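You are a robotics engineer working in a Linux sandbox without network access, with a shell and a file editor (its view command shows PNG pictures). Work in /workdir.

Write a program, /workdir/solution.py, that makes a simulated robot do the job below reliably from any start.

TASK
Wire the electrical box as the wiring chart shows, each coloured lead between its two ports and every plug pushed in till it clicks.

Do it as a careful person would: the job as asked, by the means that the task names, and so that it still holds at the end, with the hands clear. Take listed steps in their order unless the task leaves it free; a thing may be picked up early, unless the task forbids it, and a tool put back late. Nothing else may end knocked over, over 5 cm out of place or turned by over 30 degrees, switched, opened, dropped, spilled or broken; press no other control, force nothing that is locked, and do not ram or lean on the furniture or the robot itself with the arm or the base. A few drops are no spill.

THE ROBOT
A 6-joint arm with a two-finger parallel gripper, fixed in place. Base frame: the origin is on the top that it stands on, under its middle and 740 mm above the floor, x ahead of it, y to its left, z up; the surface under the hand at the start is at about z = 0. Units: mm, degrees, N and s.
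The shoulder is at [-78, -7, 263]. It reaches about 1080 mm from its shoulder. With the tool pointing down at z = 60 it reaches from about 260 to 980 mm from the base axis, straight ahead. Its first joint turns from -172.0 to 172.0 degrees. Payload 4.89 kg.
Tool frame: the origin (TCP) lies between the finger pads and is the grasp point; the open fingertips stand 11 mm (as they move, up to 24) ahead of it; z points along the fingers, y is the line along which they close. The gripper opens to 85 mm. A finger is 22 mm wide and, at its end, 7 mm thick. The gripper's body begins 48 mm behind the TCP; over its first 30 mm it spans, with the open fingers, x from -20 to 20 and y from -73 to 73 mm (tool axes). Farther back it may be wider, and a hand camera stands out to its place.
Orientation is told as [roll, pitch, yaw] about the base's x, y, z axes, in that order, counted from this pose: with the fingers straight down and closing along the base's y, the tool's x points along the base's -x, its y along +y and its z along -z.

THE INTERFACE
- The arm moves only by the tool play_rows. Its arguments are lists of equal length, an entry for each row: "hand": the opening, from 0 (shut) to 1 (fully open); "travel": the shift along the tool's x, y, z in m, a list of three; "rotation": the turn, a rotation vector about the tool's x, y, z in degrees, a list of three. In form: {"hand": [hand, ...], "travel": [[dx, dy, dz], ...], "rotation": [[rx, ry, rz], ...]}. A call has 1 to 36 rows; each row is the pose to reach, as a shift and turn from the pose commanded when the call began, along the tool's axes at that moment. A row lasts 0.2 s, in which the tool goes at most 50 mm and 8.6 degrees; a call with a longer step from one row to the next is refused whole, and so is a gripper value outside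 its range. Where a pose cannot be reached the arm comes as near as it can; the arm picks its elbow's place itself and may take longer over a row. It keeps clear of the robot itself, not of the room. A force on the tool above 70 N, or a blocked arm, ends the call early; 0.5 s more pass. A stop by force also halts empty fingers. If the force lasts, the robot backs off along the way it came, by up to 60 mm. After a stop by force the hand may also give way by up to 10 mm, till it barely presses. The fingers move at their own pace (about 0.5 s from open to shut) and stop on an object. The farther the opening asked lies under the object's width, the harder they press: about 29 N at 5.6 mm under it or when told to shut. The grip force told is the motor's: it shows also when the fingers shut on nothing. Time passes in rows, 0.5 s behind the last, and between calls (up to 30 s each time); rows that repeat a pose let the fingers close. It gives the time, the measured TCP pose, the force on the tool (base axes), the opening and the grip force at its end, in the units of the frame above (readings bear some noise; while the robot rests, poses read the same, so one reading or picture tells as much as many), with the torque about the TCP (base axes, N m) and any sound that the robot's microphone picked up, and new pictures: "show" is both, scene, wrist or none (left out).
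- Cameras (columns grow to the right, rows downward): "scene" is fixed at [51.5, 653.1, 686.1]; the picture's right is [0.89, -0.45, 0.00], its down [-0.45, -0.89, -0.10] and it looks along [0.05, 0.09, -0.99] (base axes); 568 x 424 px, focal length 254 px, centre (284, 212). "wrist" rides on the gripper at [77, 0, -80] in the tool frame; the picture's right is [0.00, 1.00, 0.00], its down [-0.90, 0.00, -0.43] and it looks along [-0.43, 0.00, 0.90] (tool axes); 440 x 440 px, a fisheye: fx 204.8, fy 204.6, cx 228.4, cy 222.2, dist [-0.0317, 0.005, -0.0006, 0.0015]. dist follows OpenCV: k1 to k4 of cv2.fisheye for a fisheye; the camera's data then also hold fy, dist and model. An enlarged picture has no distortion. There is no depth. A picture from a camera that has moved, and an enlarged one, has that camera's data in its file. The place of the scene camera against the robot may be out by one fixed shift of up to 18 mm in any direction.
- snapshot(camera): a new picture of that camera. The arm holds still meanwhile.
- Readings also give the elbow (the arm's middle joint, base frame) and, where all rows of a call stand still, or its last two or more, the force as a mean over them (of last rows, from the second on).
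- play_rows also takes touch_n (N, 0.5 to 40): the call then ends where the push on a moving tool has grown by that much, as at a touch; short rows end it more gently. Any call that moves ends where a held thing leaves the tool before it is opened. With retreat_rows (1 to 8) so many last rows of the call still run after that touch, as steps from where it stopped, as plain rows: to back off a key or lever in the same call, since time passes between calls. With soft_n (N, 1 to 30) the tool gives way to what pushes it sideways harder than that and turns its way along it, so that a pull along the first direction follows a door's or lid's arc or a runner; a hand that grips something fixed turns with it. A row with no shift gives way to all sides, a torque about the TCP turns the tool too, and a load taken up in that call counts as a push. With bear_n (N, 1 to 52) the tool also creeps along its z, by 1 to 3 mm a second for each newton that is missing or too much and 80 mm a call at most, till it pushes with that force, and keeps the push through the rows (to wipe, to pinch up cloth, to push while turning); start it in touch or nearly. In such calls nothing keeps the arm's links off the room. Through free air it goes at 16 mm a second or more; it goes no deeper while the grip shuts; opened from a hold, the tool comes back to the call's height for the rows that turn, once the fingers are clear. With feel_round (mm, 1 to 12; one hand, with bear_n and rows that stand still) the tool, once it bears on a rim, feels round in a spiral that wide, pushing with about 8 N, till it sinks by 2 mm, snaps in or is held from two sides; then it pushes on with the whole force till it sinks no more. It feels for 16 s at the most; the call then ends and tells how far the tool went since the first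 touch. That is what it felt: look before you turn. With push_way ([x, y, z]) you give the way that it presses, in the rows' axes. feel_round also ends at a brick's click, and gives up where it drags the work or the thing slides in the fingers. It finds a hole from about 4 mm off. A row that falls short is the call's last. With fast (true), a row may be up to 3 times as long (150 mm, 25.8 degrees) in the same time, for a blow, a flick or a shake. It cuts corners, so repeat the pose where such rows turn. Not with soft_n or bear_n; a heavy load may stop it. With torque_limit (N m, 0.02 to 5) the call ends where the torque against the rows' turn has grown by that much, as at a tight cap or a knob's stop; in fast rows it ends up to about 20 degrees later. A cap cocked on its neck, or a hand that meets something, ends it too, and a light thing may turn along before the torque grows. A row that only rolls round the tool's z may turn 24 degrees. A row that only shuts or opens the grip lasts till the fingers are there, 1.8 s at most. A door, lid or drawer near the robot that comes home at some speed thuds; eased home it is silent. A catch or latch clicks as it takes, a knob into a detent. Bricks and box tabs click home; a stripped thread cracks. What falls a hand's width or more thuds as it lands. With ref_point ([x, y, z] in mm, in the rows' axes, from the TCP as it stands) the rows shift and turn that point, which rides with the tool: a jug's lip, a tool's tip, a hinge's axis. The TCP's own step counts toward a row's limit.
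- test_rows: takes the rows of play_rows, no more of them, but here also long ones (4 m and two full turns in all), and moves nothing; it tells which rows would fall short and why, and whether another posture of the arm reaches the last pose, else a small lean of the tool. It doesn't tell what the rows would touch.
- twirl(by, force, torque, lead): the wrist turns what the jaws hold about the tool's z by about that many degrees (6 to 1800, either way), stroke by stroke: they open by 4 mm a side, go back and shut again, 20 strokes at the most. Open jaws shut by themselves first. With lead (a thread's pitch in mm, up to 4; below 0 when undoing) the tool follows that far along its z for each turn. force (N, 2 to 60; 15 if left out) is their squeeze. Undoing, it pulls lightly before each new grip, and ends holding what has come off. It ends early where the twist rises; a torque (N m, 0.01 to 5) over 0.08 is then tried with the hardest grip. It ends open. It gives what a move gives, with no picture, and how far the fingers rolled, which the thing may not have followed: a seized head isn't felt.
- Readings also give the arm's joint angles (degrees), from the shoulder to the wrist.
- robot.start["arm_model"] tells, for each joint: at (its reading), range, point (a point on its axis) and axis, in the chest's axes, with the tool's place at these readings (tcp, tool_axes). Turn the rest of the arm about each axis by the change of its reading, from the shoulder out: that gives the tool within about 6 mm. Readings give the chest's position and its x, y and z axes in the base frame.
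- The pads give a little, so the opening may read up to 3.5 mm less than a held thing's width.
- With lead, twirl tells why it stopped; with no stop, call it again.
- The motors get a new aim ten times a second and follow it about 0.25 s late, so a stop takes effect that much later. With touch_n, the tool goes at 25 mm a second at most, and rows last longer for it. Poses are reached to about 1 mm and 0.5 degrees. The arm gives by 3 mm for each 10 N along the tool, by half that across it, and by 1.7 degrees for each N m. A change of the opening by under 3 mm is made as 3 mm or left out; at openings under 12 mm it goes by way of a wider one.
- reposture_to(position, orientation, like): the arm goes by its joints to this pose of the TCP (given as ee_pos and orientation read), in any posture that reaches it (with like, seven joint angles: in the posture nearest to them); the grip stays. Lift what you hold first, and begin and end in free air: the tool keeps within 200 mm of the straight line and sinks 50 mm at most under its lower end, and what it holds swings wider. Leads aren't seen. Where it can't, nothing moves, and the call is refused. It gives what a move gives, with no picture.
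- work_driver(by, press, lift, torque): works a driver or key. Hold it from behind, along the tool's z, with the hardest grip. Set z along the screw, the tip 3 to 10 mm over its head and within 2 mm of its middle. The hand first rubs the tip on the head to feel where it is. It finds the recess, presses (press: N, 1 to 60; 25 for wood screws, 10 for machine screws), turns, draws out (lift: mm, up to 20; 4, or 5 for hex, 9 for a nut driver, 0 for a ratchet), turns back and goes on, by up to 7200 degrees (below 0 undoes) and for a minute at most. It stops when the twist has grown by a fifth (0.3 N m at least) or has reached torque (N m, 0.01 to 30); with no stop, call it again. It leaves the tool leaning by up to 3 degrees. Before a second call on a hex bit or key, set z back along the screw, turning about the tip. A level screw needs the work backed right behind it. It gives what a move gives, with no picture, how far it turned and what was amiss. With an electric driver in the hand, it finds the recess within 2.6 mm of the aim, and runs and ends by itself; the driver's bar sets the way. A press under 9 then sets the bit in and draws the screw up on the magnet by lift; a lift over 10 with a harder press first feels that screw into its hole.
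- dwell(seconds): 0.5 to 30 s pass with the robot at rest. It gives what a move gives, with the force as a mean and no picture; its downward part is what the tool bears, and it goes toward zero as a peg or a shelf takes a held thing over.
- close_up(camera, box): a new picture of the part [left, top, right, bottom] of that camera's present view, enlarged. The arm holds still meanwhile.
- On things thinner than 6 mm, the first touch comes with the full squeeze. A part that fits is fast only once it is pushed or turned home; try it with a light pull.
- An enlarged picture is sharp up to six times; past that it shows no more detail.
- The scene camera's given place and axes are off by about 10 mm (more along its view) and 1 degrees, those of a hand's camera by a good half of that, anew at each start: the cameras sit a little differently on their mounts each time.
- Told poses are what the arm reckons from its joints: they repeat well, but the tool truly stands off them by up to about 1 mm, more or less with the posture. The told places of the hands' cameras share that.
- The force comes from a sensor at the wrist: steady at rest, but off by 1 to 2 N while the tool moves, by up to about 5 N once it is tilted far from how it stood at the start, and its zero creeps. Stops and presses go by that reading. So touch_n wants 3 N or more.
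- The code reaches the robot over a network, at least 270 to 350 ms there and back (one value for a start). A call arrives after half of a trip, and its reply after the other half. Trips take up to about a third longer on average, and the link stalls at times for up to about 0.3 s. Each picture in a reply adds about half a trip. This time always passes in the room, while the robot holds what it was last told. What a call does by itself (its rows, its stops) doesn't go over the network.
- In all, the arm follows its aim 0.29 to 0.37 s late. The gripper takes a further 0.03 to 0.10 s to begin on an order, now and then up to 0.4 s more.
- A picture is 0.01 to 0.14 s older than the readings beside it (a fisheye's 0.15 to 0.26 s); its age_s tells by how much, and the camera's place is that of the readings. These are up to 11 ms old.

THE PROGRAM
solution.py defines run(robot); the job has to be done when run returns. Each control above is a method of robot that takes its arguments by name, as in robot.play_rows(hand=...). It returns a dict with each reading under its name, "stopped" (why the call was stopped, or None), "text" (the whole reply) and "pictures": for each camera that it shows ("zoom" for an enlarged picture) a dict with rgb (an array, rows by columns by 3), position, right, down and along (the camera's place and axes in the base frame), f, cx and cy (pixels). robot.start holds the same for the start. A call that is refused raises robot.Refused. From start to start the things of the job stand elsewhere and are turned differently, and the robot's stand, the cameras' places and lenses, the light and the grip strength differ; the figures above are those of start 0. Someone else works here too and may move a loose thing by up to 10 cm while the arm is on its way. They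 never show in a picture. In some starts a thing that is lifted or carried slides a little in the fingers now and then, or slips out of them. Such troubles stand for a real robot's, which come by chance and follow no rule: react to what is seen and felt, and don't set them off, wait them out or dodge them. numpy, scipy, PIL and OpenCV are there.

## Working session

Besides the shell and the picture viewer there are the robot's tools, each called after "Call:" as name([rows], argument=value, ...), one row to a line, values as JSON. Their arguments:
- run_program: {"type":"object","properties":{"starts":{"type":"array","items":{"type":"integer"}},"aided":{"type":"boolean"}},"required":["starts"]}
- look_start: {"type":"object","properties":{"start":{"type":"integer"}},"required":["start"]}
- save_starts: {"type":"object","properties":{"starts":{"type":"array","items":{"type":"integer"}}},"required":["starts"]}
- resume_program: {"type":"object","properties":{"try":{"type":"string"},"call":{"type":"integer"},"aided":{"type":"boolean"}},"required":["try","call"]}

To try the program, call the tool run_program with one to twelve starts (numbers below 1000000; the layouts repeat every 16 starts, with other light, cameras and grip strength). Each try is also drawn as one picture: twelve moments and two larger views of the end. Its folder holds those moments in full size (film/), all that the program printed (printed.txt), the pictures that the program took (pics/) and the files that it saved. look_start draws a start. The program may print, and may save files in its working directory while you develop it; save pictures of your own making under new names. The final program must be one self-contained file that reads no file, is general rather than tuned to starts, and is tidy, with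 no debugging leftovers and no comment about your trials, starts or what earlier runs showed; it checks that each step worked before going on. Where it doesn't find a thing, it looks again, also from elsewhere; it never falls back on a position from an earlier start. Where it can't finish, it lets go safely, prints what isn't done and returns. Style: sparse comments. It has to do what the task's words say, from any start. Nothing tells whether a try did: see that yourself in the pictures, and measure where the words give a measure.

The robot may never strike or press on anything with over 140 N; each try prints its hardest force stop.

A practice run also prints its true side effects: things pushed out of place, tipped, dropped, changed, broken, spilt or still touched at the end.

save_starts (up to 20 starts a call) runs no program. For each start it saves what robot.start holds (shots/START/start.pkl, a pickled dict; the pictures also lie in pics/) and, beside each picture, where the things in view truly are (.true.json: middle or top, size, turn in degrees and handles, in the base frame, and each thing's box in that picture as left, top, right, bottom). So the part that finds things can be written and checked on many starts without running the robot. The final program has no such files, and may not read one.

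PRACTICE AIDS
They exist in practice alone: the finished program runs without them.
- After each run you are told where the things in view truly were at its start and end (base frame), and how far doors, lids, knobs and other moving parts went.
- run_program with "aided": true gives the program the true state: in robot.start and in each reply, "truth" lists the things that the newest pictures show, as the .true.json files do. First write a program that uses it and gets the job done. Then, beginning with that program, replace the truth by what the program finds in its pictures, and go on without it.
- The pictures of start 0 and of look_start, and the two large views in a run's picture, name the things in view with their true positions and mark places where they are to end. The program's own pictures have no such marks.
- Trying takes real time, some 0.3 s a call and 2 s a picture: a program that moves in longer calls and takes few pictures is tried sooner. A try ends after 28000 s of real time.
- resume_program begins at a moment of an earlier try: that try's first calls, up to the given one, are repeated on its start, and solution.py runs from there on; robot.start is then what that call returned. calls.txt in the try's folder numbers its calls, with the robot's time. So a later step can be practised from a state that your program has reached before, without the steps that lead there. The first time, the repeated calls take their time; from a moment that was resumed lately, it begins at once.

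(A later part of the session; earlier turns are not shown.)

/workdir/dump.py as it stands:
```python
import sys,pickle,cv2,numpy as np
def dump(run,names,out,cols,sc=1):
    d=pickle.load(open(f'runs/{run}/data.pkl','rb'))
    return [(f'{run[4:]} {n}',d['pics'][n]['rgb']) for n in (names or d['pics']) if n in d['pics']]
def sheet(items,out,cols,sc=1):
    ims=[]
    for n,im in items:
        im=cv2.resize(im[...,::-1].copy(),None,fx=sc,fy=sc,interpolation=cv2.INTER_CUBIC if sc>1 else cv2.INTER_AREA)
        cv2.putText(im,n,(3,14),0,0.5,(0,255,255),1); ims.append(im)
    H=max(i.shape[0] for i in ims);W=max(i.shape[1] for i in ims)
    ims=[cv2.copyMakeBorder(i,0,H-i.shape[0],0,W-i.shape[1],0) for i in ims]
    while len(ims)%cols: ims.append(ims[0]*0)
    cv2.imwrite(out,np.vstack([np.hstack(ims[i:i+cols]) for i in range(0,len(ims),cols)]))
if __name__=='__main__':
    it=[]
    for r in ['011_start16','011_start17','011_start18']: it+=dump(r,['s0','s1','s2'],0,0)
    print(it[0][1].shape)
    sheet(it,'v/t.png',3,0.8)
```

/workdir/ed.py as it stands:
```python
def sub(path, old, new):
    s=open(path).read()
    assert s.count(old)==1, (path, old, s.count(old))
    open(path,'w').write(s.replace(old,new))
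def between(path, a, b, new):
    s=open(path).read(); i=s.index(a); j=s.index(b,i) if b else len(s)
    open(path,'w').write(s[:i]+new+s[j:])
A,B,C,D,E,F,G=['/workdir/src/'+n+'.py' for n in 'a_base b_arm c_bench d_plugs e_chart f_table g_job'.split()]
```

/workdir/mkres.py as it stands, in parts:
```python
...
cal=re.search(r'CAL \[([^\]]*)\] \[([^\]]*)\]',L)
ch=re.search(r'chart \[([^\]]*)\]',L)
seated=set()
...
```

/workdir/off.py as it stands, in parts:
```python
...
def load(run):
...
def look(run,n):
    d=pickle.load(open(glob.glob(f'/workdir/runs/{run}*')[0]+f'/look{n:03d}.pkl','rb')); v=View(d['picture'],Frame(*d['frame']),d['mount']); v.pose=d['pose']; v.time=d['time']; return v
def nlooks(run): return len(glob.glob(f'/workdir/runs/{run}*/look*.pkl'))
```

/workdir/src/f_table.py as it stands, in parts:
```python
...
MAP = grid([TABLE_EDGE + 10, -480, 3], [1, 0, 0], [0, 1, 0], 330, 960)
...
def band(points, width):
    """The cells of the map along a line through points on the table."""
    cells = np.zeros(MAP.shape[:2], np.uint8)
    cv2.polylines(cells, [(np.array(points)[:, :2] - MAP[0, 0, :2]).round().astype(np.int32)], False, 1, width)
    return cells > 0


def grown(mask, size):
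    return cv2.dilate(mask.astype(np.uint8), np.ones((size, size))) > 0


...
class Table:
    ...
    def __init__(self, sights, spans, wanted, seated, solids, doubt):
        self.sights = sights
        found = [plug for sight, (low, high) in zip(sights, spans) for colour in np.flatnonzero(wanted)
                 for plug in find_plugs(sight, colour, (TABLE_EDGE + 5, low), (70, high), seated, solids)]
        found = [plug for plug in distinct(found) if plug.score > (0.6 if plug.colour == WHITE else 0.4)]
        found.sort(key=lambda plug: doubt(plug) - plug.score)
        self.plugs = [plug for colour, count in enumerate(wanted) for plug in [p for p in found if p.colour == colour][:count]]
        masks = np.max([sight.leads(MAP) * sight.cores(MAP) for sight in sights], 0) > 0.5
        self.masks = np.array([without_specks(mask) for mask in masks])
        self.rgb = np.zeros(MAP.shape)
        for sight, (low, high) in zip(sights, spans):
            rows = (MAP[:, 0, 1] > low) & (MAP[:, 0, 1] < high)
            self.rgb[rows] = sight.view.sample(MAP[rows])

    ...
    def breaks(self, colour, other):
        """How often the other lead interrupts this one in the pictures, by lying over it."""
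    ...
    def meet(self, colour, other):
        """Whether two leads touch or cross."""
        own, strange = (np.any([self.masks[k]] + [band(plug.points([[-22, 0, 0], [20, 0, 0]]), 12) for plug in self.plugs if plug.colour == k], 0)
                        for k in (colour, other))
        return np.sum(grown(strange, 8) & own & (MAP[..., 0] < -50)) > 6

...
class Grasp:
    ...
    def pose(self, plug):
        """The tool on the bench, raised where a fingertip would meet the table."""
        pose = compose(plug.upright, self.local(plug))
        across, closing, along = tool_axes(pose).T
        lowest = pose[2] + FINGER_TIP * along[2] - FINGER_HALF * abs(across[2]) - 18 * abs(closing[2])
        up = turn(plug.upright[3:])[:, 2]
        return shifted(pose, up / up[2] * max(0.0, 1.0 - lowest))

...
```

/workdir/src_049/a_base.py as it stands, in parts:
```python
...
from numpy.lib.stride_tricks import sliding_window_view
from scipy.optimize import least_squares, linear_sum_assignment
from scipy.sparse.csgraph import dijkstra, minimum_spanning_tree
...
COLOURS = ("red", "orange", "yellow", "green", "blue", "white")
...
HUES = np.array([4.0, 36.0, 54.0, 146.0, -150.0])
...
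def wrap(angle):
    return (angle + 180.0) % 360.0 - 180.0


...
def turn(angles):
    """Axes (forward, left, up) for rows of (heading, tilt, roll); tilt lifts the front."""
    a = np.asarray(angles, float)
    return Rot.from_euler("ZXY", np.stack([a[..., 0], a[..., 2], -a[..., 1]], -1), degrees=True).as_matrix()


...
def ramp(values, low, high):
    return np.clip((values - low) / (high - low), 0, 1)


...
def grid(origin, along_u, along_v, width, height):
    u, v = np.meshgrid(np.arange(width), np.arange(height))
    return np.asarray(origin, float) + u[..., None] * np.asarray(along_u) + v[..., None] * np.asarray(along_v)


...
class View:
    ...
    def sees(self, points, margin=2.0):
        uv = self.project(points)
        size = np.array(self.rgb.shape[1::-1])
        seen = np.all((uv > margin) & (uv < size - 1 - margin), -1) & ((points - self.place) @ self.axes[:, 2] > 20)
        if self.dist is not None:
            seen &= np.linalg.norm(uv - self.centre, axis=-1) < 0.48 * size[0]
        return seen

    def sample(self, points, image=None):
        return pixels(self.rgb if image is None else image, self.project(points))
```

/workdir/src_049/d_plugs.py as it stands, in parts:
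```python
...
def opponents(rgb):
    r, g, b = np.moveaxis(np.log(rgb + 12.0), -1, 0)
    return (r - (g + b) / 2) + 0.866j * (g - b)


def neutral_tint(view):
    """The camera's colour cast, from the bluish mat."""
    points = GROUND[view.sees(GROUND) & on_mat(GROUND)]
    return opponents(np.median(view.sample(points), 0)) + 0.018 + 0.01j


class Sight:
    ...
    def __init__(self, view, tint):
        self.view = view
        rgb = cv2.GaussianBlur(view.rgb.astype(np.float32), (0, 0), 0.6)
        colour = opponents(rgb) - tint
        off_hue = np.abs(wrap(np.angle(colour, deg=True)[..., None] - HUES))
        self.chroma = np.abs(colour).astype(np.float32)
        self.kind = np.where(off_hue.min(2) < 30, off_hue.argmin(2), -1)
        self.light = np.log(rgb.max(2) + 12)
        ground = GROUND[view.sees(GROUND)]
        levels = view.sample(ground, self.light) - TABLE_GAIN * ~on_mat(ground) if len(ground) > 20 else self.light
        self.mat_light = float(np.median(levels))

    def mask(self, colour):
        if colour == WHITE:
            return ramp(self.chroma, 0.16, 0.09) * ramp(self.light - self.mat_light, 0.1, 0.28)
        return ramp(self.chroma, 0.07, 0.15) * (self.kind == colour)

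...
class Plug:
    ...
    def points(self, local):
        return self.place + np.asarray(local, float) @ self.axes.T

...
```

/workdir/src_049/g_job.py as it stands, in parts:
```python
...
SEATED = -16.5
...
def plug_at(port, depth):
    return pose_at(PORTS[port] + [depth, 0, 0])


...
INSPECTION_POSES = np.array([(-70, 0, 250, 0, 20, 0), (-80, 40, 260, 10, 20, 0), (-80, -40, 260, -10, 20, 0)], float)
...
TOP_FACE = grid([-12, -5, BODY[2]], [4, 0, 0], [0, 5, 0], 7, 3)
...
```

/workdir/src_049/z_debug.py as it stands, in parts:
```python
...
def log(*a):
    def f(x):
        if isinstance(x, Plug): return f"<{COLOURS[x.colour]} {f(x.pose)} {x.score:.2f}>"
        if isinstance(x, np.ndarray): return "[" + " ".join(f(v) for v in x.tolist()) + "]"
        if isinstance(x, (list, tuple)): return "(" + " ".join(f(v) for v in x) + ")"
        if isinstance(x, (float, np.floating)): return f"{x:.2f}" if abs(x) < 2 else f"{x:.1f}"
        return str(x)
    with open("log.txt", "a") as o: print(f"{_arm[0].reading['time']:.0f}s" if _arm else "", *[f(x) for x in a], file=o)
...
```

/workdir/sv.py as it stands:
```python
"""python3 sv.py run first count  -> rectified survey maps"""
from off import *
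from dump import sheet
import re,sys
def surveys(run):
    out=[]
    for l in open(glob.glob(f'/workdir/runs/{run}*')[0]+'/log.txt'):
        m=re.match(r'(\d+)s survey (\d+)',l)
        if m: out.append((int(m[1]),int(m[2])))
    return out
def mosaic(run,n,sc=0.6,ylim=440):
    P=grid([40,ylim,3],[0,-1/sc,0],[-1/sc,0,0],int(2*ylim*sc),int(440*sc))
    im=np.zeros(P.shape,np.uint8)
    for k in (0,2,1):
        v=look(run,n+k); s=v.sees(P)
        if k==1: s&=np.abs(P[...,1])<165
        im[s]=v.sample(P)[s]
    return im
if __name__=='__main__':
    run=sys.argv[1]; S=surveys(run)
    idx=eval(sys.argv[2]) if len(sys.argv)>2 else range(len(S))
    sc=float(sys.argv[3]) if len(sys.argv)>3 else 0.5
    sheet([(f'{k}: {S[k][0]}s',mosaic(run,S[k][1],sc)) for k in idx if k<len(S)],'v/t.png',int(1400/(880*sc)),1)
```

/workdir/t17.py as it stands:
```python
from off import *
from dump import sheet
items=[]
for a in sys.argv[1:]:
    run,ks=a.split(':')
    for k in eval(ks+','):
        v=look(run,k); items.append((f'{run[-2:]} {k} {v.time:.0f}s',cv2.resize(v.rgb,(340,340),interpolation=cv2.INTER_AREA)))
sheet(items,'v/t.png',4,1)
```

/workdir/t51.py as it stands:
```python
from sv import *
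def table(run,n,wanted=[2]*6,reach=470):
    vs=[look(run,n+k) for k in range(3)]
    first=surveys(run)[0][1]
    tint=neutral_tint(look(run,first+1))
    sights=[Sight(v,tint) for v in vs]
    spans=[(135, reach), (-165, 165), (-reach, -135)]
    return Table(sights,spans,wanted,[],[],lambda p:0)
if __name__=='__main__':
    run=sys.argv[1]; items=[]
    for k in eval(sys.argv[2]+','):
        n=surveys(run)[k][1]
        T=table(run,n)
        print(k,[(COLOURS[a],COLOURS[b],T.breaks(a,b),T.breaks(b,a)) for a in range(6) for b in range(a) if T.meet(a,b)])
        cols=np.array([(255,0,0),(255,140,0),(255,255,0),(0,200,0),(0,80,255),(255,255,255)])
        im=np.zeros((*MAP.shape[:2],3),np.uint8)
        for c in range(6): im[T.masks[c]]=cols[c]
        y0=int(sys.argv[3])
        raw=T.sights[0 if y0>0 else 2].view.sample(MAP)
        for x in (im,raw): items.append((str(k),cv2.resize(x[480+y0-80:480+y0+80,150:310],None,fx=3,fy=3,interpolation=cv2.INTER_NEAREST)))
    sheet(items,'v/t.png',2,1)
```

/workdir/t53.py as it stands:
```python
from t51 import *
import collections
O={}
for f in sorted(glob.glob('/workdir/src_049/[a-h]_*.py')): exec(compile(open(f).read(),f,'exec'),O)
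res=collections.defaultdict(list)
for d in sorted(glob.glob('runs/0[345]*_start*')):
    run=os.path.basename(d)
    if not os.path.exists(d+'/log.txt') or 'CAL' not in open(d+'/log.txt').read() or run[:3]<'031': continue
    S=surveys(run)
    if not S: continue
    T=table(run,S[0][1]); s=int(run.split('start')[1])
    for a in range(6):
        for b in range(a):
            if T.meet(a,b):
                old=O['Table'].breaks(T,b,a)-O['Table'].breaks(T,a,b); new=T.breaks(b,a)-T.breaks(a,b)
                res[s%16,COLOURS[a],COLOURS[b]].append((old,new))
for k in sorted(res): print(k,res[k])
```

```bash
cd /workdir && cat > t54.py <<'E'
from t51 import *
runs={}
for d in sorted(glob.glob('runs/0[34]*_start*')):
    run=os.path.basename(d)
    if os.path.exists(d+'/log.txt') and 'CAL' in open(d+'/log.txt').read() and surveys(run): runs[int(run.split('start')[1])%16]=run
items=[]; Ts={}
for l,a,b in [(0,3,0),(1,4,2),(4,4,2),(5,1,0),(6,5,4),(7,4,2),(7,1,0),(8,4,1),(8,4,2),(9,3,0),(10,1,0),(10,5,4),(12,2,1),(13,2,1),(14,4,1),(14,3,0),(14,2,1),(14,5,4),(14,5,2),(15,3,0)]:
    if l not in Ts: Ts[l]=table(runs[l],surveys(runs[l])[0][1])
    T=Ts[l]; c=MAP[grown(T.masks[a],13)&grown(T.masks[b],13)]
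    if not len(c): continue
    c=(c.min(0)+c.max(0))/2
    P=grid(c+[70,70,0],[0,-.5,0],[-.5,0,0],280,280)
    v=T.sights[0 if c[1]>150 else 2 if c[1]<-150 else 1].view
    items.append((f'{l} {COLOURS[a]} over {COLOURS[b]} {T.breaks(b,a)}-{T.breaks(a,b)}',v.sample(P)))
sheet(items,'v/t.png',5,1)
E
python3 t54.py
```

```text
(no output)
```

View /workdir/v/t.png

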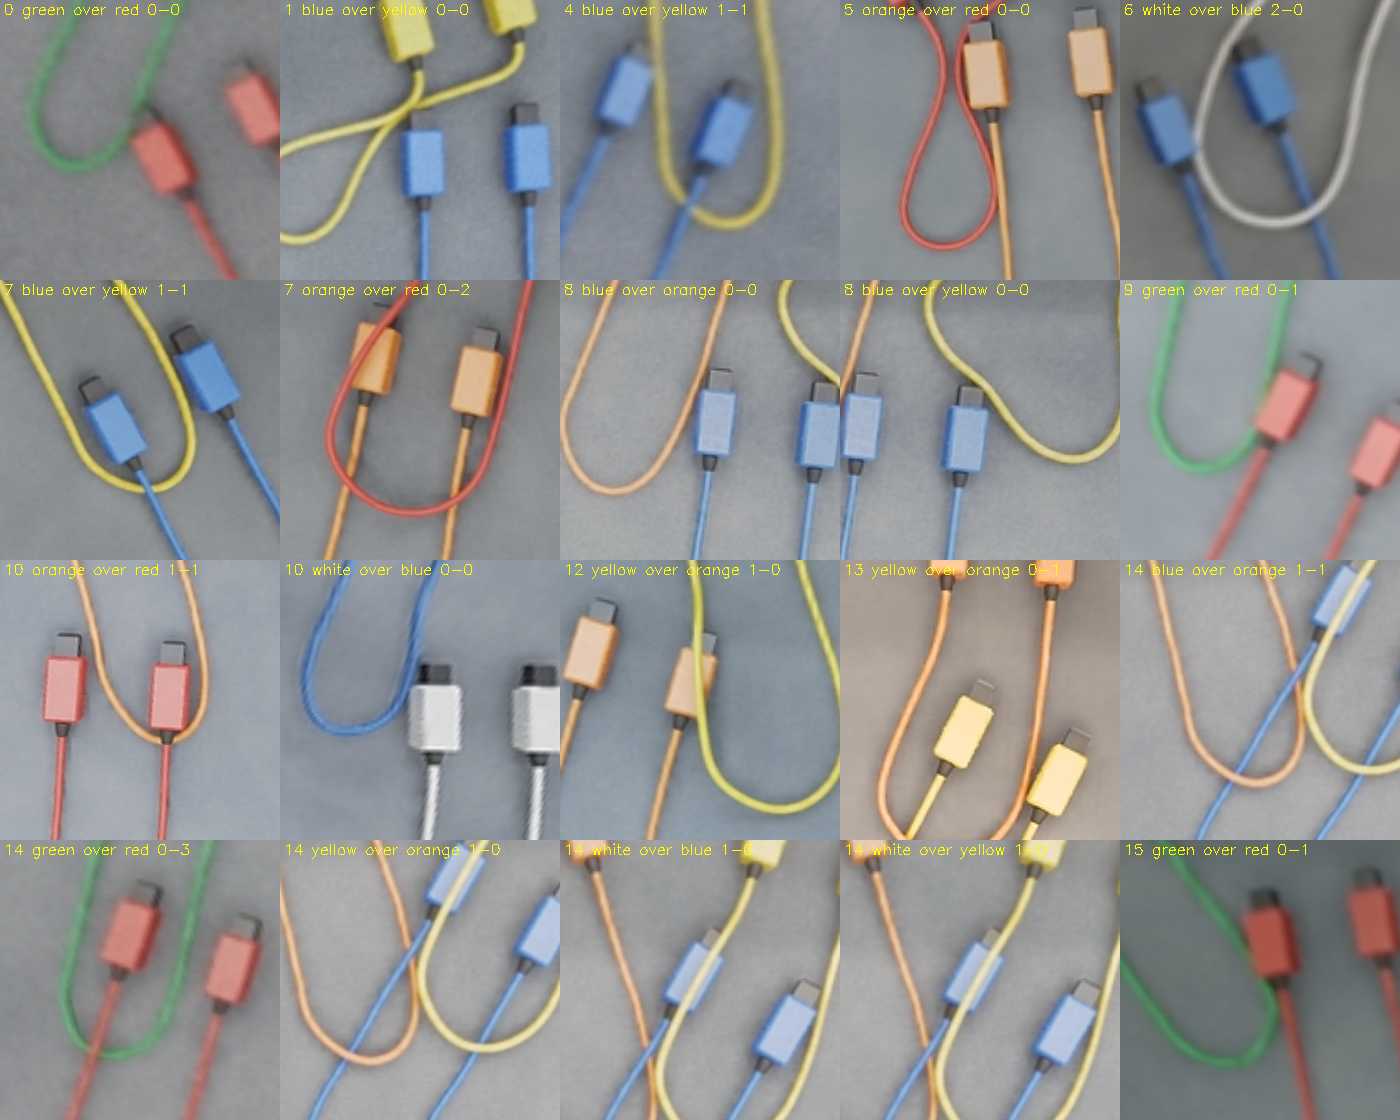

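```bash
cd /workdir && cat > e1.py <<'E'
from ed import *
between(F, '''    def breaks(self, colour, other):''', '''    def meet(self''', '''    def shape(self, colour):
        """The cells of a lead, with the dark ends of its plugs."""
        return np.any([self.masks[colour]] + [band(plug.points([[-27, 0, 0], [12, 0, 0]]), 5) for plug in self.plugs if plug.colour == colour], 0)

    def breaks(self, colour, other):
        """How often the other lead interrupts this one by lying over it; where their colours blur, the nearer one counts."""
        own, strange = self.shape(colour), self.shape(other)
        shared = grown(own, 13) & grown(strange, 13)
        if not shared.any():
            return 0
        tones = [np.median(self.rgb[grown(shared, 15) & mask], 0) for mask in (own, strange)]
        filled = own | shared & ((self.rgb - np.mean(tones, 0)) @ (tones[0] - tones[1]) > 0)
        pieces, joined = (cv2.connectedComponents(cells.astype(np.uint8))[1] for cells in (filled, own | shared | grown(strange, 7)))
        groups = [joined[pieces == k][0] for k in np.flatnonzero(np.bincount(pieces[own]) > 30)]
        return len(groups) - len(set(groups))

''')
E
python3 e1.py && sed -n '/def breaks/,/def litter/p' src/f_table.py | tail -12 && python3 t53.py
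```

```text
        filled = own | shared & ((self.rgb - np.mean(tones, 0)) @ (tones[0] - tones[1]) > 0)
        pieces, joined = (cv2.connectedComponents(cells.astype(np.uint8))[1] for cells in (filled, own | shared | grown(strange, 7)))
        groups = [joined[pieces == k][0] for k in np.flatnonzero(np.bincount(pieces[own]) > 30)]
        return len(groups) - len(set(groups))

    def meet(self, colour, other):
        """Whether two leads touch or cross."""
        own, strange = (np.any([self.masks[k]] + [band(plug.points([[-22, 0, 0], [20, 0, 0]]), 12) for plug in self.plugs if plug.colour == k], 0)
                        for k in (colour, other))
        return np.sum(grown(strange, 8) & own & (MAP[..., 0] < -50)) > 6

    def litter(self, colours, points, width):
(0, 'green', 'red') [(0, 0), (0, 0), (0, 0), (0, 0), (0, 0), (0, 0)]
(1, 'blue', 'yellow') [(0, 0), (0, 0), (0, 0), (0, 0), (0, 0), (0, 0)]
(4, 'blue', 'yellow') [(0, 1), (1, 1), (1, 1), (1, 1), (1, 1), (1, 1), (1, 1)]
(4, 'green', 'red') [(-1, 1), (-1, 1), (-1, 1), (-1, 1), (-1, 1), (-1, 1), (0, 1)]
(5, 'orange', 'red') [(0, 0), (0, 0), (0, 0), (0, 0), (0, 0), (0, 0), (0, 0)]
(5, 'white', 'blue') [(4, 4), (4, 4), (4, 4), (4, 4), (4, 4), (4, 4), (4, 4)]
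(6, 'white', 'blue') [(1, 1), (0, 1), (0, 1), (0, 1), (1, 1), (0, 1)]
(6, 'white', 'yellow') [(-1, -1)]
(7, 'blue', 'yellow') [(-1, 0), (0, 1), (-1, 0), (-1, 0), (-1, 0), (-1, 0)]
(7, 'orange', 'red') [(-2, -1), (-2, -1), (-3, -1), (-3, -1), (-2, -1), (-2, -1)]
(8, 'blue', 'orange') [(0, 0), (0, 0), (0, 0), (0, 0), (0, 0)]
(8, 'blue', 'yellow') [(0, 0), (0, 0), (0, 0), (0, 0), (0, 0)]
(9, 'green', 'red') [(-1, -1), (-1, -1)]
(10, 'orange', 'red') [(0, 1), (0, 1), (0, 1), (0, 1)]
(10, 'white', 'blue') [(0, 0), (0, 0), (0, 0), (0, 0)]
(11, 'white', 'blue') [(2, 2), (2, 2)]
(11, 'yellow', 'orange') [(4, 4), (4, 4)]
(12, 'yellow', 'orange') [(1, 0)]
(13, 'yellow', 'orange') [(0, 0), (-1, 0), (-1, 0), (0, -1)]
(14, 'blue', 'orange') [(0, 0), (0, 0), (0, 0), (1, 0)]
(14, 'blue', 'yellow') [(-3, -3), (-3, -3), (-3, -3), (-2, -2)]
(14, 'green', 'red') [(-1, -1), (-1, -1), (-1, -1), (-1, -1)]
(14, 'white', 'blue') [(1, 1)]
(14, 'white', 'yellow') [(1, 1)]
(14, 'yellow', 'orange') [(0, 0), (0, 0), (0, 0), (0, 0)]
(15, 'green', 'red') [(-1, -1), (-1, -1), (-1, -1), (-1, -1), (-1, -1)]
(15, 'white', 'yellow') [(0, 0)]
```

```bash
cd /workdir && sed -i 's/band(plug.points(\[\[-27, 0, 0\], \[12, 0, 0\]\]), 5)/band(plug.points([[-27, 0, 0], [-12, 0, 0]]), 5)/' src/f_table.py && cat > t55.py <<'E'
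from t51 import *
runs=collections.defaultdict(list)
for d in sorted(glob.glob('runs/0[34]*_start*')):
    run=os.path.basename(d)
    if os.path.exists(d+'/log.txt') and 'CAL' in open(d+'/log.txt').read() and surveys(run): runs[int(run.split('start')[1])%16].append(run)
items=[]
for l,a,b,k in [(7,4,2,-1),(7,4,2,-2),(10,1,0,-1),(10,1,0,-2),(13,2,1,-1),(13,2,1,-2),(12,2,1,-1),(7,1,0,-1)]:
    T=table(runs[l][k],surveys(runs[l][k])[0][1])
    own,strange=T.shape(a),T.shape(b); shared=grown(own,13)&grown(strange,13)
    tones=[np.median(T.rgb[grown(shared,15)&m],0) for m in (own,strange)]
    s=(T.rgb-np.mean(tones,0))@(tones[0]-tones[1])>0
    im=np.zeros(MAP.shape,np.uint8); im[...,0]=255*(own|shared&s); im[...,1]=255*(strange|shared&~s); im[...,2]=160*shared
    c=np.argwhere(shared); c=((c.min(0)+c.max(0))//2); c[1]=min(c[1],280)
    for x in (T.rgb.astype(np.uint8),im): items.append((f'{l} {T.breaks(b,a)}-{T.breaks(a,b)}',cv2.resize(x[c[0]-50:c[0]+50,c[1]-50:c[1]+50],None,fx=3,fy=3,interpolation=cv2.INTER_NEAREST)))
sheet(items,'v/t.png',4,1)
E
python3 t55.py
```

```text
(no output)
```

View /workdir/v/t.png

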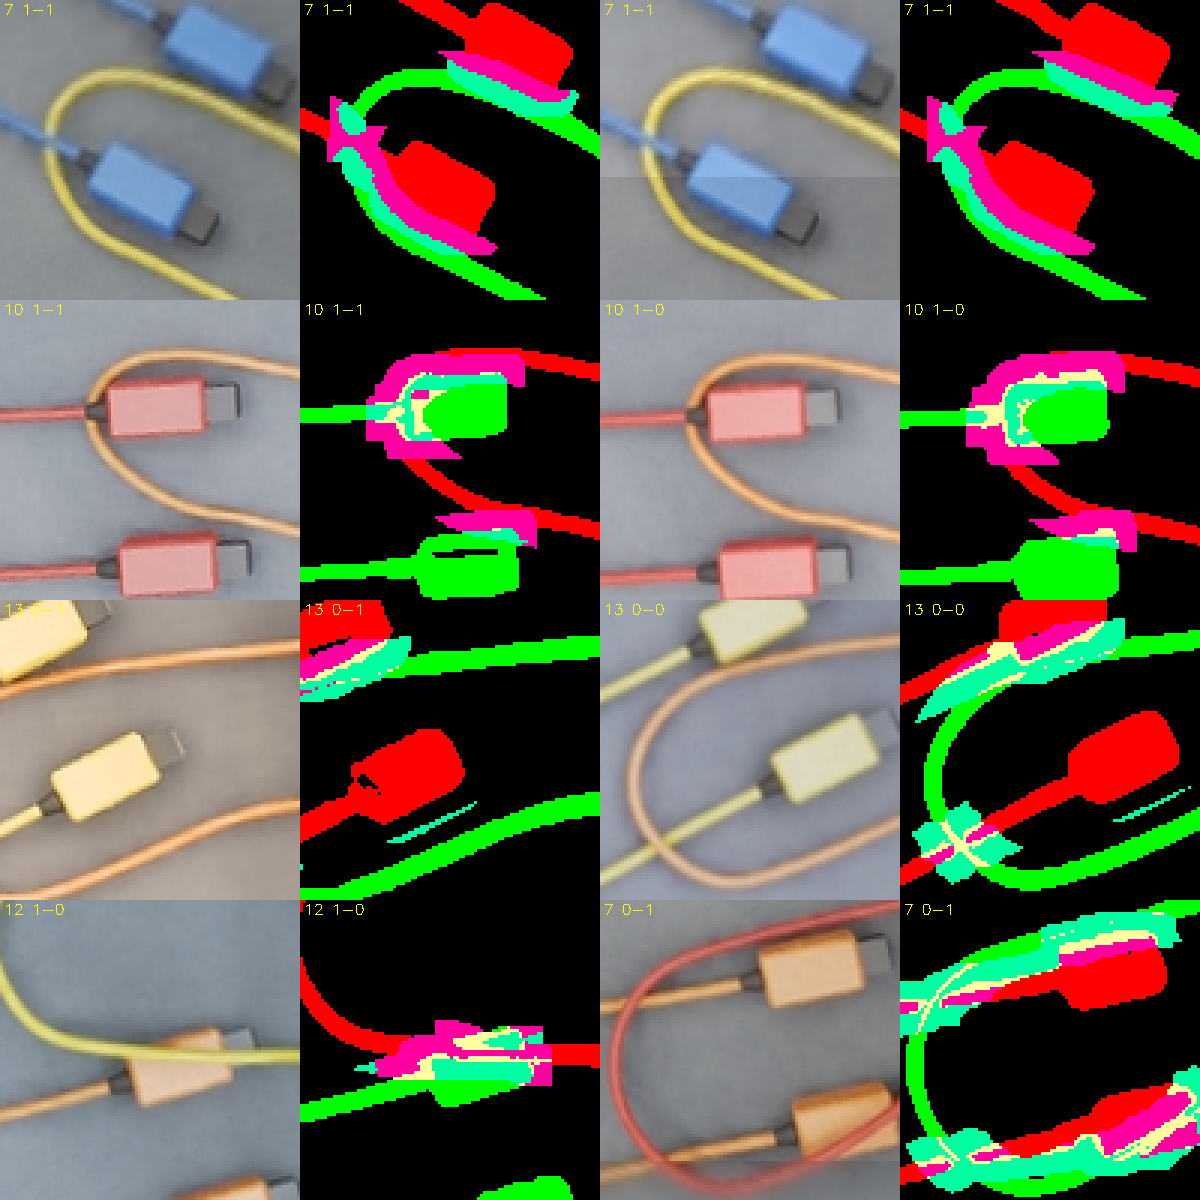

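```bash
cd /workdir && cat > e1.py <<'E'
from ed import *
between(F, '''        shared = grown(own, 13) & grown(strange, 13)
''', '''    def meet(self''', '''        shared = grown(own, 13) & grown(strange, 13)
        near, far = (np.abs(self.tones - self.tones[self.masks[k]].sum() / max(1, self.masks[k].sum())) for k in (colour, other))
        pieces, zones = (cv2.connectedComponents(cells.astype(np.uint8))[1] for cells in (own | shared & ~strange & (near < far), shared))
        large = np.flatnonzero(np.bincount(pieces[own], minlength=1) > 30)
        return sum(max(0, len(np.intersect1d(pieces[own & (zones == zone)], large)) - 1) for zone in range(1, zones.max() + 1))

''')
sub(F, '''        self.rgb = np.zeros(MAP.shape)
''', '''        self.tones = np.zeros(MAP.shape[:2], complex)
''')
sub(F, '''self.rgb[rows] = sight.view.sample(MAP[rows])''', '''self.tones[rows] = opponents(sight.view.sample(MAP[rows]))''')
E
python3 e1.py && python3 t53.py
```

```text
(0, 'green', 'red') [(0, 0), (0, 0), (0, 0), (0, 0), (0, 0), (0, 0)]
(1, 'blue', 'yellow') [(0, 0), (0, 0), (0, 0), (0, 0), (0, 0), (0, 0)]
(4, 'blue', 'yellow') [(0, 1), (1, 1), (1, 1), (1, 1), (1, 1), (1, 1), (1, 1)]
(4, 'green', 'red') [(-1, 1), (-1, 1), (-1, 1), (-1, 1), (-1, 1), (-1, 1), (0, 1)]
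(5, 'orange', 'red') [(0, 0), (0, 0), (0, 0), (0, 0), (0, 0), (0, 0), (0, 0)]
(5, 'white', 'blue') [(4, 4), (4, 4), (4, 4), (4, 4), (4, 4), (4, 4), (4, 4)]
(6, 'white', 'blue') [(1, 1), (0, 1), (0, 1), (0, 1), (1, 1), (0, 1)]
(6, 'white', 'yellow') [(-1, 0)]
(7, 'blue', 'yellow') [(-1, 1), (0, 1), (-1, 1), (-1, 1), (-1, 1), (-1, 1)]
(7, 'orange', 'red') [(-2, -2), (-2, -2), (-3, -2), (-3, -2), (-2, -2), (-2, -2)]
(8, 'blue', 'orange') [(0, 0), (0, 0), (0, 0), (0, 0), (0, 0)]
(8, 'blue', 'yellow') [(0, 0), (0, 0), (0, 0), (0, 0), (0, 0)]
(9, 'green', 'red') [(-1, 0), (-1, 0)]
(10, 'orange', 'red') [(0, -1), (0, -1), (0, -1), (0, -1)]
(10, 'white', 'blue') [(0, 0), (0, 0), (0, 0), (0, 0)]
(11, 'white', 'blue') [(2, 1), (2, 1)]
(11, 'yellow', 'orange') [(4, 4), (4, 4)]
(12, 'yellow', 'orange') [(1, 1)]
(13, 'yellow', 'orange') [(0, -1), (-1, -1), (-1, -1), (0, 1)]
(14, 'blue', 'orange') [(0, 0), (0, 0), (0, 0), (1, 0)]
(14, 'blue', 'yellow') [(-3, -2), (-3, -2), (-3, -2), (-2, -3)]
(14, 'green', 'red') [(-1, -1), (-1, -1), (-1, -1), (-1, -1)]
(14, 'white', 'blue') [(1, 1)]
(14, 'white', 'yellow') [(1, 0)]
(14, 'yellow', 'orange') [(0, 0), (0, 0), (0, 0), (0, 0)]
(15, 'green', 'red') [(-1, 0), (-1, 0), (-1, 0), (-1, 0), (-1, 0)]
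(15, 'white', 'yellow') [(0, 0)]
```

```bash
cd /workdir && grep -n "GONE\|doubt\|examine\|TROUBLE\|PROUD\|gauge" runs/049_start141/log.txt | cut -c1-130 | head -60; python3 t17.py 049_start141:14,23,29,40,50,51,52,53
```

```text
6:66s examine 16 <red [-54.1 73.9 7.0 -15.7 0.00 0.00] 1.17>
19:130s examine 23
20:130s TROUBLE the plug is not where it was
24:148s examine 28
25:148s TROUBLE the plug is not where it was
29:166s examine 33 <yellow [-52.1 -61.1 7.0 -7.6 0.00 0.00] 0.49>
30:166s TROUBLE the plug lies on its side; its partner may do better
34:183s examine 38
35:183s TROUBLE the plug is not where it was
39:201s examine 43 <orange [-51.9 -59.8 7.0 -5.3 0.00 0.00] 1.16>
51:260s GONE 4 0.00 -0.20 52
55:272s examine 56 <white [-79.4 -293.5 7.0 19.8 0.00 0.00] 1.07>
64:337s examine 63 <green [-132.3 325.0 7.0 6.5 0.00 0.00] 1.03>
79:417s examine 76 <white [-73.8 11.5 7.0 9.7 0.00 0.00] 1.05>
92:462s examine 84
93:462s TROUBLE the plug is not where it was
94:470s GONE 4 0.00 -0.20 86
98:480s examine 90 <blue [-122.7 -179.2 7.0 -2.3 0.00 0.00] 0.98>
111:541s examine 98 <yellow [-165.2 -61.2 7.0 -24.0 0.00 0.00] 0.79>
121:600s gauge 0:0.7/0.8/0.46 1:0.9/0.1/0.49 2:1.0/0.1/0.41 3:1.1/-0.1/0.46 4:0.8/-0.2/0.42 5:1.3/-1.4/0.39
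125:612s examine 108
126:612s TROUBLE the plug is not where it was
127:622s GONE 4 0.01 -0.25 110
130:631s doubt 4 0.55 -0.23 115
134:643s examine 119 <blue [-212.1 42.7 7.0 102.1 0.00 0.00] 0.90>
144:680s GONE 0 0.29 0.03 122
147:690s GONE 4 0.00 -0.20 128
151:703s examine 132 <orange [-260.0 6.6 7.0 124.7 0.00 0.00] 0.81>
166:774s examine 141 <orange [-177.7 -220.8 7.0 -51.8 0.00 0.00] 0.78>
180:826s examine 150 <red [-273.0 148.9 7.0 133.9 0.00 0.00] 1.02>
190:865s doubt 2 0.57 -0.28 153
193:874s GONE 4 0.00 -0.18 159
194:874s GONE 11 0.00 0.01 159
199:890s TROUBLE the cord is not where it was
203:911s examine 172
204:911s TROUBLE the plug is not where it was
205:920s GONE 4 0.00 -0.22 174
206:920s GONE 11 0.00 -0.11 174
212:942s examine 183 <yellow [-252.8 233.4 7.0 112.2 0.00 0.00] 0.78>
222:981s GONE 4 0.00 -0.20 187
223:981s GONE 11 0.00 -0.07 187
230:1005s TROUBLE the cord is not where it was
234:1030s examine 205 <green [-258.8 -229.2 7.0 -121.9 0.00 0.00] 0.90>
247:1091s examine 213 <white [-256.7 97.1 7.0 118.6 0.00 0.00] 1.09>
257:1130s gauge 0:0.4/0.3/0.32 1:0.6/-0.4/0.51 2:0.5/-0.6/0.33 3:0.5/-0.3/0.32 4:0.5/-0.2/0.46 5:0.8/1.0/0.35 6:0.4/-0.4/0.49 7:0.
258:1134s gauge 0:0.7/1.7/0.32 1:0.9/-0.2/0.51 2:0.9/-0.7/0.29 3:1.0/-0.0/0.49 4:1.0/-0.3/0.46 5:0.8/-0.8/0.26 6:0.8/-0.3/0.49 7:0
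259:1134s PROUD 11 <orange [-17.3 -186.9 106.0 -6.0 0.00 0.00] 0.46>
263:1160s gauge 0:0.7/0.7/0.32 1:0.8/0.0/0.50 2:1.0/-0.2/0.32 3:0.8/-0.4/0.32 4:0.7/-0.4/0.45 5:0.9/1.2/0.34 6:0.6/-0.4/0.48 7:0.6
```

View /workdir/v/t.png

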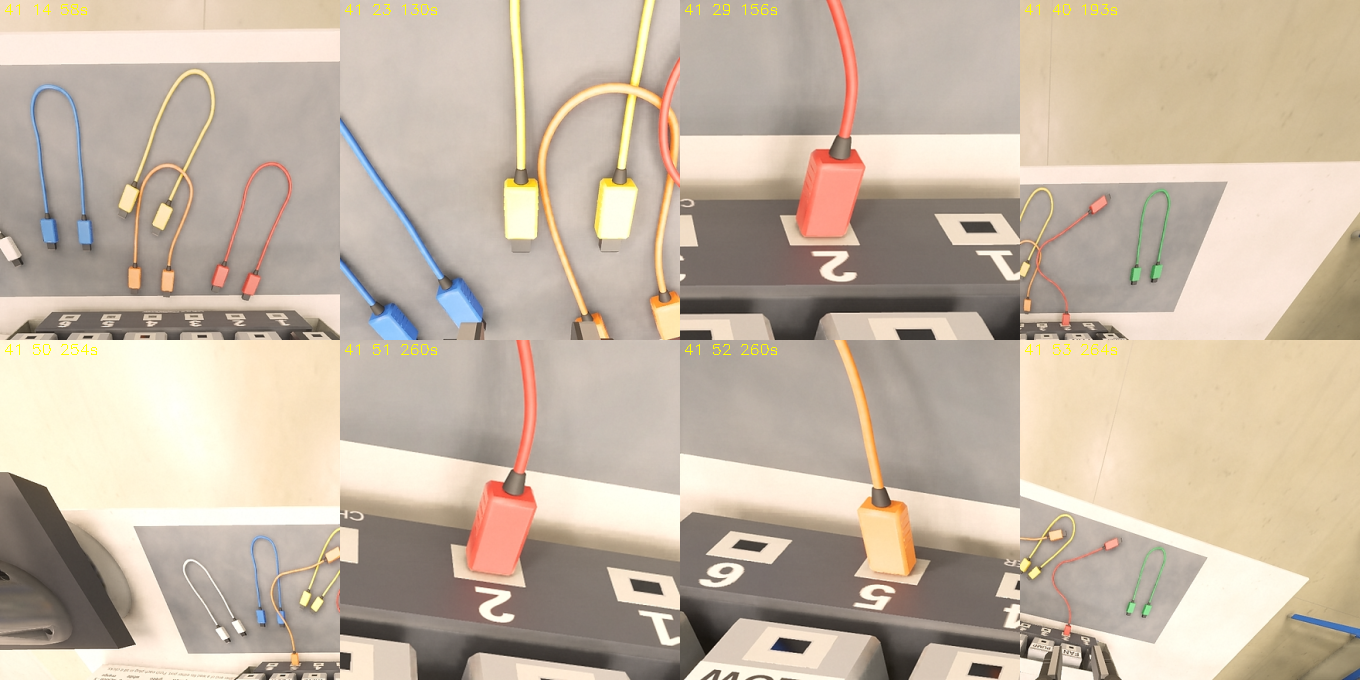

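```bash
cd /workdir && cat > t56.py <<'E'
from sv import *
rows=[]
for d in sorted(glob.glob('runs/0[345]*_start*')):
    run=os.path.basename(d)
    if not os.path.exists(d+'/log.txt') or 'CAL' not in open(d+'/log.txt').read() or run[:3]<'031': continue
    S=surveys(run)
    if not S: continue
    L=open(d+'/log.txt').read()
    tint=neutral_tint(look(run,S[0][1]+1))
    for m in re.finditer(r'(nearer|examine) (\d+) <(\w+) \[([^\]]*)\] ([\d.]+)',L):
        p=Plug(COLOURS.index(m[3]),[float(x) for x in m[4].split()])
        v=look(run,int(m[2]))
        top=p.place+grid([-10,-3,7],[4,0,0],[0,3,0],6,3).reshape(-1,3)@turn([p.heading,0,0]).T
        rows.append((run,int(m[2]),p.colour,np.median(v.sample(top),0),tint,'table'))
    ch=[int(x) for x in re.search(r'chart \[([^\]]*)\]',L)[1].split()]
    ev=[(int(m[1]),int(m[2])) for m in re.finditer(r'(\d+)s SEATED (\d+)',L)]
    for n in range(1,nlooks(run)+1):
        v=look(run,n)
        if any(np.abs(v.pose[:3]-q[:3]).max()<8 for q in INSPECTION_POSES):
            for t,port in set(ev):
                pts=Plug(0,plug_at(port,SEATED)).points(TOP_FACE).reshape(-1,3)
                if t<v.time and v.sees(pts).all() and port>5: rows.append((run,n,ch.index(port)//2,np.median(v.sample(pts),0),tint,'port'))
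pickle.dump(rows,open('tops.pkl','wb'))
E
python3 t56.py; cat > t57.py <<'E'
from off import *
rows=pickle.load(open('tops.pkl','rb'))
for c in range(6):
  for clip in (0,1):
    R=[r for r in rows if r[2]==c and (r[3].max()>248)==clip]
    if not R: continue
    z=np.array([opponents(r[3])-r[4] for r in R]); h=wrap(np.angle(z,deg=True)-(HUES[c] if c<5 else 0))+(HUES[c] if c<5 else 0)
    print(COLOURS[c],clip,len(R),'hue',np.percentile(h,[0.5,3,50,97,99.5]),'chroma',np.percentile(abs(z),[0.5,3,50,97,99.5]))
for c in (0,1,2):
  seen=set()
  for r in rows:
    if r[2]==c and r[3].max()>248 and (r[0],r[5]) not in seen:
        seen.add((r[0],r[5])); z=opponents(r[3])-r[4]; print(r[0],r[1],COLOURS[c],r[5],r[3],np.round(r[4],2),round(np.angle(z,deg=True)),round(abs(z),2))
E
python3 t57.py | head -70
```

```text
red 0 603 hue [-1.93  2.83  7.26  9.52 52.79] chroma [0.1  0.32 0.6  0.94 1.  ]
red 1 13 hue [ 6.56  7.04  9.12 10.26 10.49] chroma [0.38 0.42 0.59 0.66 0.67]
orange 0 650 hue [26.1  28.62 36.6  41.07 41.81] chroma [0.18 0.2  0.45 0.98 1.16]
orange 1 24 hue [30.28 30.99 40.33 50.88 51.89] chroma [0.13 0.16 0.31 0.57 0.6 ]
yellow 0 726 hue [45.95 46.84 53.85 57.94 59.83] chroma [0.13 0.18 0.39 1.1  1.47]
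yellow 1 33 hue [45.86 46.38 54.12 76.89 90.41] chroma [0.11 0.12 0.24 0.52 0.53]
green 0 874 hue [-22.52 129.6  141.63 148.24 299.13] chroma [0.01 0.03 0.47 0.62 0.68]
blue 0 703 hue [-306.83 -156.49 -153.73 -146.12 -144.24] chroma [0.1  0.22 0.47 0.71 0.78]
blue 1 8 hue [-155.5  -155.43 -154.43 -146.17 -145.43] chroma [0.26 0.27 0.41 0.56 0.58]
white 0 739 hue [-174.52 -167.18   32.55   91.66  149.66] chroma [0.   0.01 0.03 0.09 0.09]
white 1 37 hue [-175.79 -172.21   21.76   61.11  158.62] chroma [0.01 0.01 0.04 0.09 0.1 ]
032_start81 225 red port [255. 136. 115.] (0.04+0.04j) 9 0.63
049_start141 16 red table [255.  124.5 101. ] (0.1+0.05j) 9 0.67
049_start141 158 red port [251. 132. 111.] (0.1+0.05j) 8 0.58
031_start71 85 orange table [254. 215. 182.] (-0.05-0.04j) 31 0.33
032_start85 102 orange port [249. 189. 116.] (0.06+0.03j) 40 0.56
033_start17 94 orange table [254. 229. 202.] (-0.07-0.03j) 30 0.26
038_start112 121 orange table [248.5 217.5 181. ] (-0.05-0.01j) 32 0.31
038_start112 125 orange port [253. 213. 154.] (-0.05-0.01j) 37 0.46
049_start141 43 orange table [255.  208.5 147. ] (0.1+0.05j) 42 0.34
049_start141 146 orange port [255. 213. 152.] (0.1+0.05j) 44 0.32
049_start146 127 orange table [251.5 205.  143. ] (-0.07-0.05j) 38 0.55
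032_start81 163 yellow port [249. 234. 181.] (0.04+0.04j) 51 0.22
032_start85 108 yellow port [250. 235. 144.] (0.06+0.03j) 58 0.44
032_start94 122 yellow port [252. 243. 174.] (-0.03+0.01j) 50 0.35
033_start17 52 yellow table [251.  250.  200.5] (-0.07-0.03j) 50 0.27
038_start112 99 yellow port [253. 252. 182.] (-0.05-0.01j) 53 0.35
038_start114 187 yellow port [249. 245. 207.] (-0.03-0.02j) 53 0.2
042_start138 16 yellow table [248.5 234.5 163. ] (-0.02-0.02j) 52 0.4
042_start138 313 yellow port [251. 238. 198.] (-0.02-0.02j) 46 0.24
049_start141 33 yellow table [255.  216.  154.5] (0.1+0.05j) 46 0.3
049_start141 186 yellow port [255. 254. 180.] (0.1+0.05j) 74 0.24
049_start162 128 yellow port [255. 249. 211.] (-0.01-0.01j) 54 0.19
```

```bash
cd /workdir && cat > t58.py <<'E'
from off import *
rows=[r for r in pickle.load(open('tops.pkl','rb')) if r[2] in (0,1,2,5) and r[0]!='049_start141']
rng=np.random.default_rng(0)
def kind(z):
    off=np.abs(wrap(np.angle(z,deg=True)-HUES)); return 5 if abs(z)<0.115 else off.argmin() if off.min()<30 else -1
for name,cast in (('warm',0.1+0.05j),('mid',0),('cool',-0.08-0.05j),('green',-0.03+0.05j),('magenta',0.03-0.05j)):
  for gain in (1,1.1,1.2,1.35):
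    E=collections.Counter()
    for r in rows:
        d=cast-r[4]; g=np.exp([2/3*d.real,-d.real/3+d.imag/1.732,-d.real/3-d.imag/1.732])
        rgb=np.minimum((r[3]+12)*g*gain-12,255); raw=opponents(rgb); clip=ramp(rgb.max(),245,253)
        for k,z in (('old',raw-cast),('new',raw-cast*(1-clip))):
            if kind(z)!=r[2]: E[k,COLOURS[r[2]][0]+(COLOURS+('-',))[kind(z)][0]]+=1
    print(name,gain,*[f'{k}:'+' '.join(f'{b}{n}' for (a,b),n in sorted(E.items()) if a==k)+' |' for k in ('old','new')])
print(len(rows))
E
python3 t58.py
```

```text
warm 1 old:oy3 rb1 ro2 rw6 | new:rb1 ro2 rw6 wo145 wy1 yo69 |
warm 1.1 old:ow2 oy93 rb1 ro2 rw6 y-9 yw14 | new:oy16 rb1 ro2 rw6 wo167 wy15 yo29 |
warm 1.2 old:o-4 ow24 oy362 rb1 ro2 rw10 y-74 yw67 | new:oy203 rb1 ro7 rw6 wo75 wy10 yo3 yw12 |
warm 1.35 old:o-34 ow73 oy506 rb1 ro5 rw31 y-61 yw241 | new:ow28 oy524 rb1 ro53 rw9 wo6 yw143 |
mid 1 old:rb1 ro2 rw6 | new:rb1 ro2 rw6 |
mid 1.1 old:oy8 rb1 ro2 rw6 yw7 | new:oy8 rb1 ro2 rw6 yw7 |
mid 1.2 old:ow8 oy140 rb1 ro2 rw6 yw46 | new:ow8 oy140 rb1 ro2 rw6 yw46 |
mid 1.35 old:ow62 oy466 rb1 ro2 rw16 yw228 | new:ow62 oy466 rb1 ro2 rw16 yw228 |
cool 1 old:rb1 ro2 rw6 | new:rb1 ro2 rw6 wb3 y-1 yw1 |
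cool 1.1 old:rb1 ro2 rw6 yo10 | new:ow3 oy2 rb1 ro2 rw6 wb5 yw22 |
cool 1.2 old:ow2 oy27 rb1 ro2 rw6 yo53 yw25 | new:ow31 oy69 rb1 ro2 rw7 wb1 yw143 |
cool 1.35 old:ow38 oy299 rb1 ro2 rw9 yo74 yw179 | new:ow112 oy374 rb1 ro2 rw19 yw304 |
green 1 old:rb1 ro2 rw6 | new:oy1 rb1 ro2 rw6 |
green 1.1 old:oy2 rb1 ro2 rw6 yo31 yw6 | new:oy78 rb1 ro4 rw6 wy1 yw3 |
green 1.2 old:ow5 oy73 rb1 ro2 rw6 yo140 yw47 | new:ow3 oy365 rb1 ro13 rw6 yw33 |
green 1.35 old:ow61 oy348 rb1 ro2 rw13 yo108 yw227 | new:ow50 oy560 rb1 ro79 rw13 ry1 yw213 |
magenta 1 old:rb1 ro2 rw6 | new:or4 rb1 ro2 rw6 yo59 |
magenta 1.1 old:oy17 rb1 ro2 rw6 y-2 yw4 | new:or29 rb1 ro2 rw6 yo149 yw15 |
magenta 1.2 old:ow12 oy207 rb1 ro2 rw7 y-7 yw34 | new:or11 ow21 oy17 rb1 ro2 rw6 yo35 yw74 |
magenta 1.35 old:o-6 ow50 oy499 rb1 ro2 rw18 y-14 yw208 | new:ow81 oy280 rb1 ro2 rw15 yo4 yw251 |
2774
```

```bash
cd /workdir && cat > e1.py <<'E'
from ed import *
sub(D, '''        off_hue = np.abs(wrap(np.angle(colour, deg=True)[..., None] - HUES))
        self.chroma = np.abs(colour).astype(np.float32)
''', '''        self.chroma = np.abs(colour).astype(np.float32)
        # Glare falsifies a hue, so it is taken from the nearest coloured pixel without glare.
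        glare = cv2.dilate(view.rgb.max(2), np.ones((3, 3))) > 252
        nearest = distance_transform_edt(glare | (self.chroma < 0.15), return_distances=False, return_indices=True)
        off_hue = np.abs(wrap(np.angle(np.where(glare, colour[tuple(nearest)], colour), deg=True)[..., None] - HUES))
''')
sub(A, '''from scipy.optimize''', '''from scipy.ndimage import distance_transform_edt
from scipy.optimize''')
E
python3 e1.py; cat > t59.py <<'E'
from sv import *
import time
O={}
for f in sorted(glob.glob('/workdir/src_049/[a-h]_*.py')): exec(compile(open(f).read(),f,'exec'),O)
cols=np.array([(255,0,0),(255,140,0),(255,255,0),(0,200,0),(0,80,255),(255,255,255)])
items=[]
for a in sys.argv[1:]:
    run,ks=a.split(':'); tint=neutral_tint(look(run,surveys(run)[0][1]+1))
    for k in eval(ks+','):
        v=look(run,k); ims=[v.rgb]
        for S in (O['Sight'],Sight):
            t=time.time(); s=S(v,tint); dt=time.time()-t
            ims.append(np.clip(sum(s.mask(c)[...,None]*cols[c]*(1 if c<5 else .4) for c in range(6)),0,255).astype(np.uint8))
        items+=[(f'{k} {dt:.2f}',cv2.resize(x,(230,230),interpolation=cv2.INTER_AREA)) for x in ims]
sheet(items,'v/t.png',6,1)
E
python3 t59.py 049_start141:23,33,38,52,108,122,159,172
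```

```text
(no output)
```

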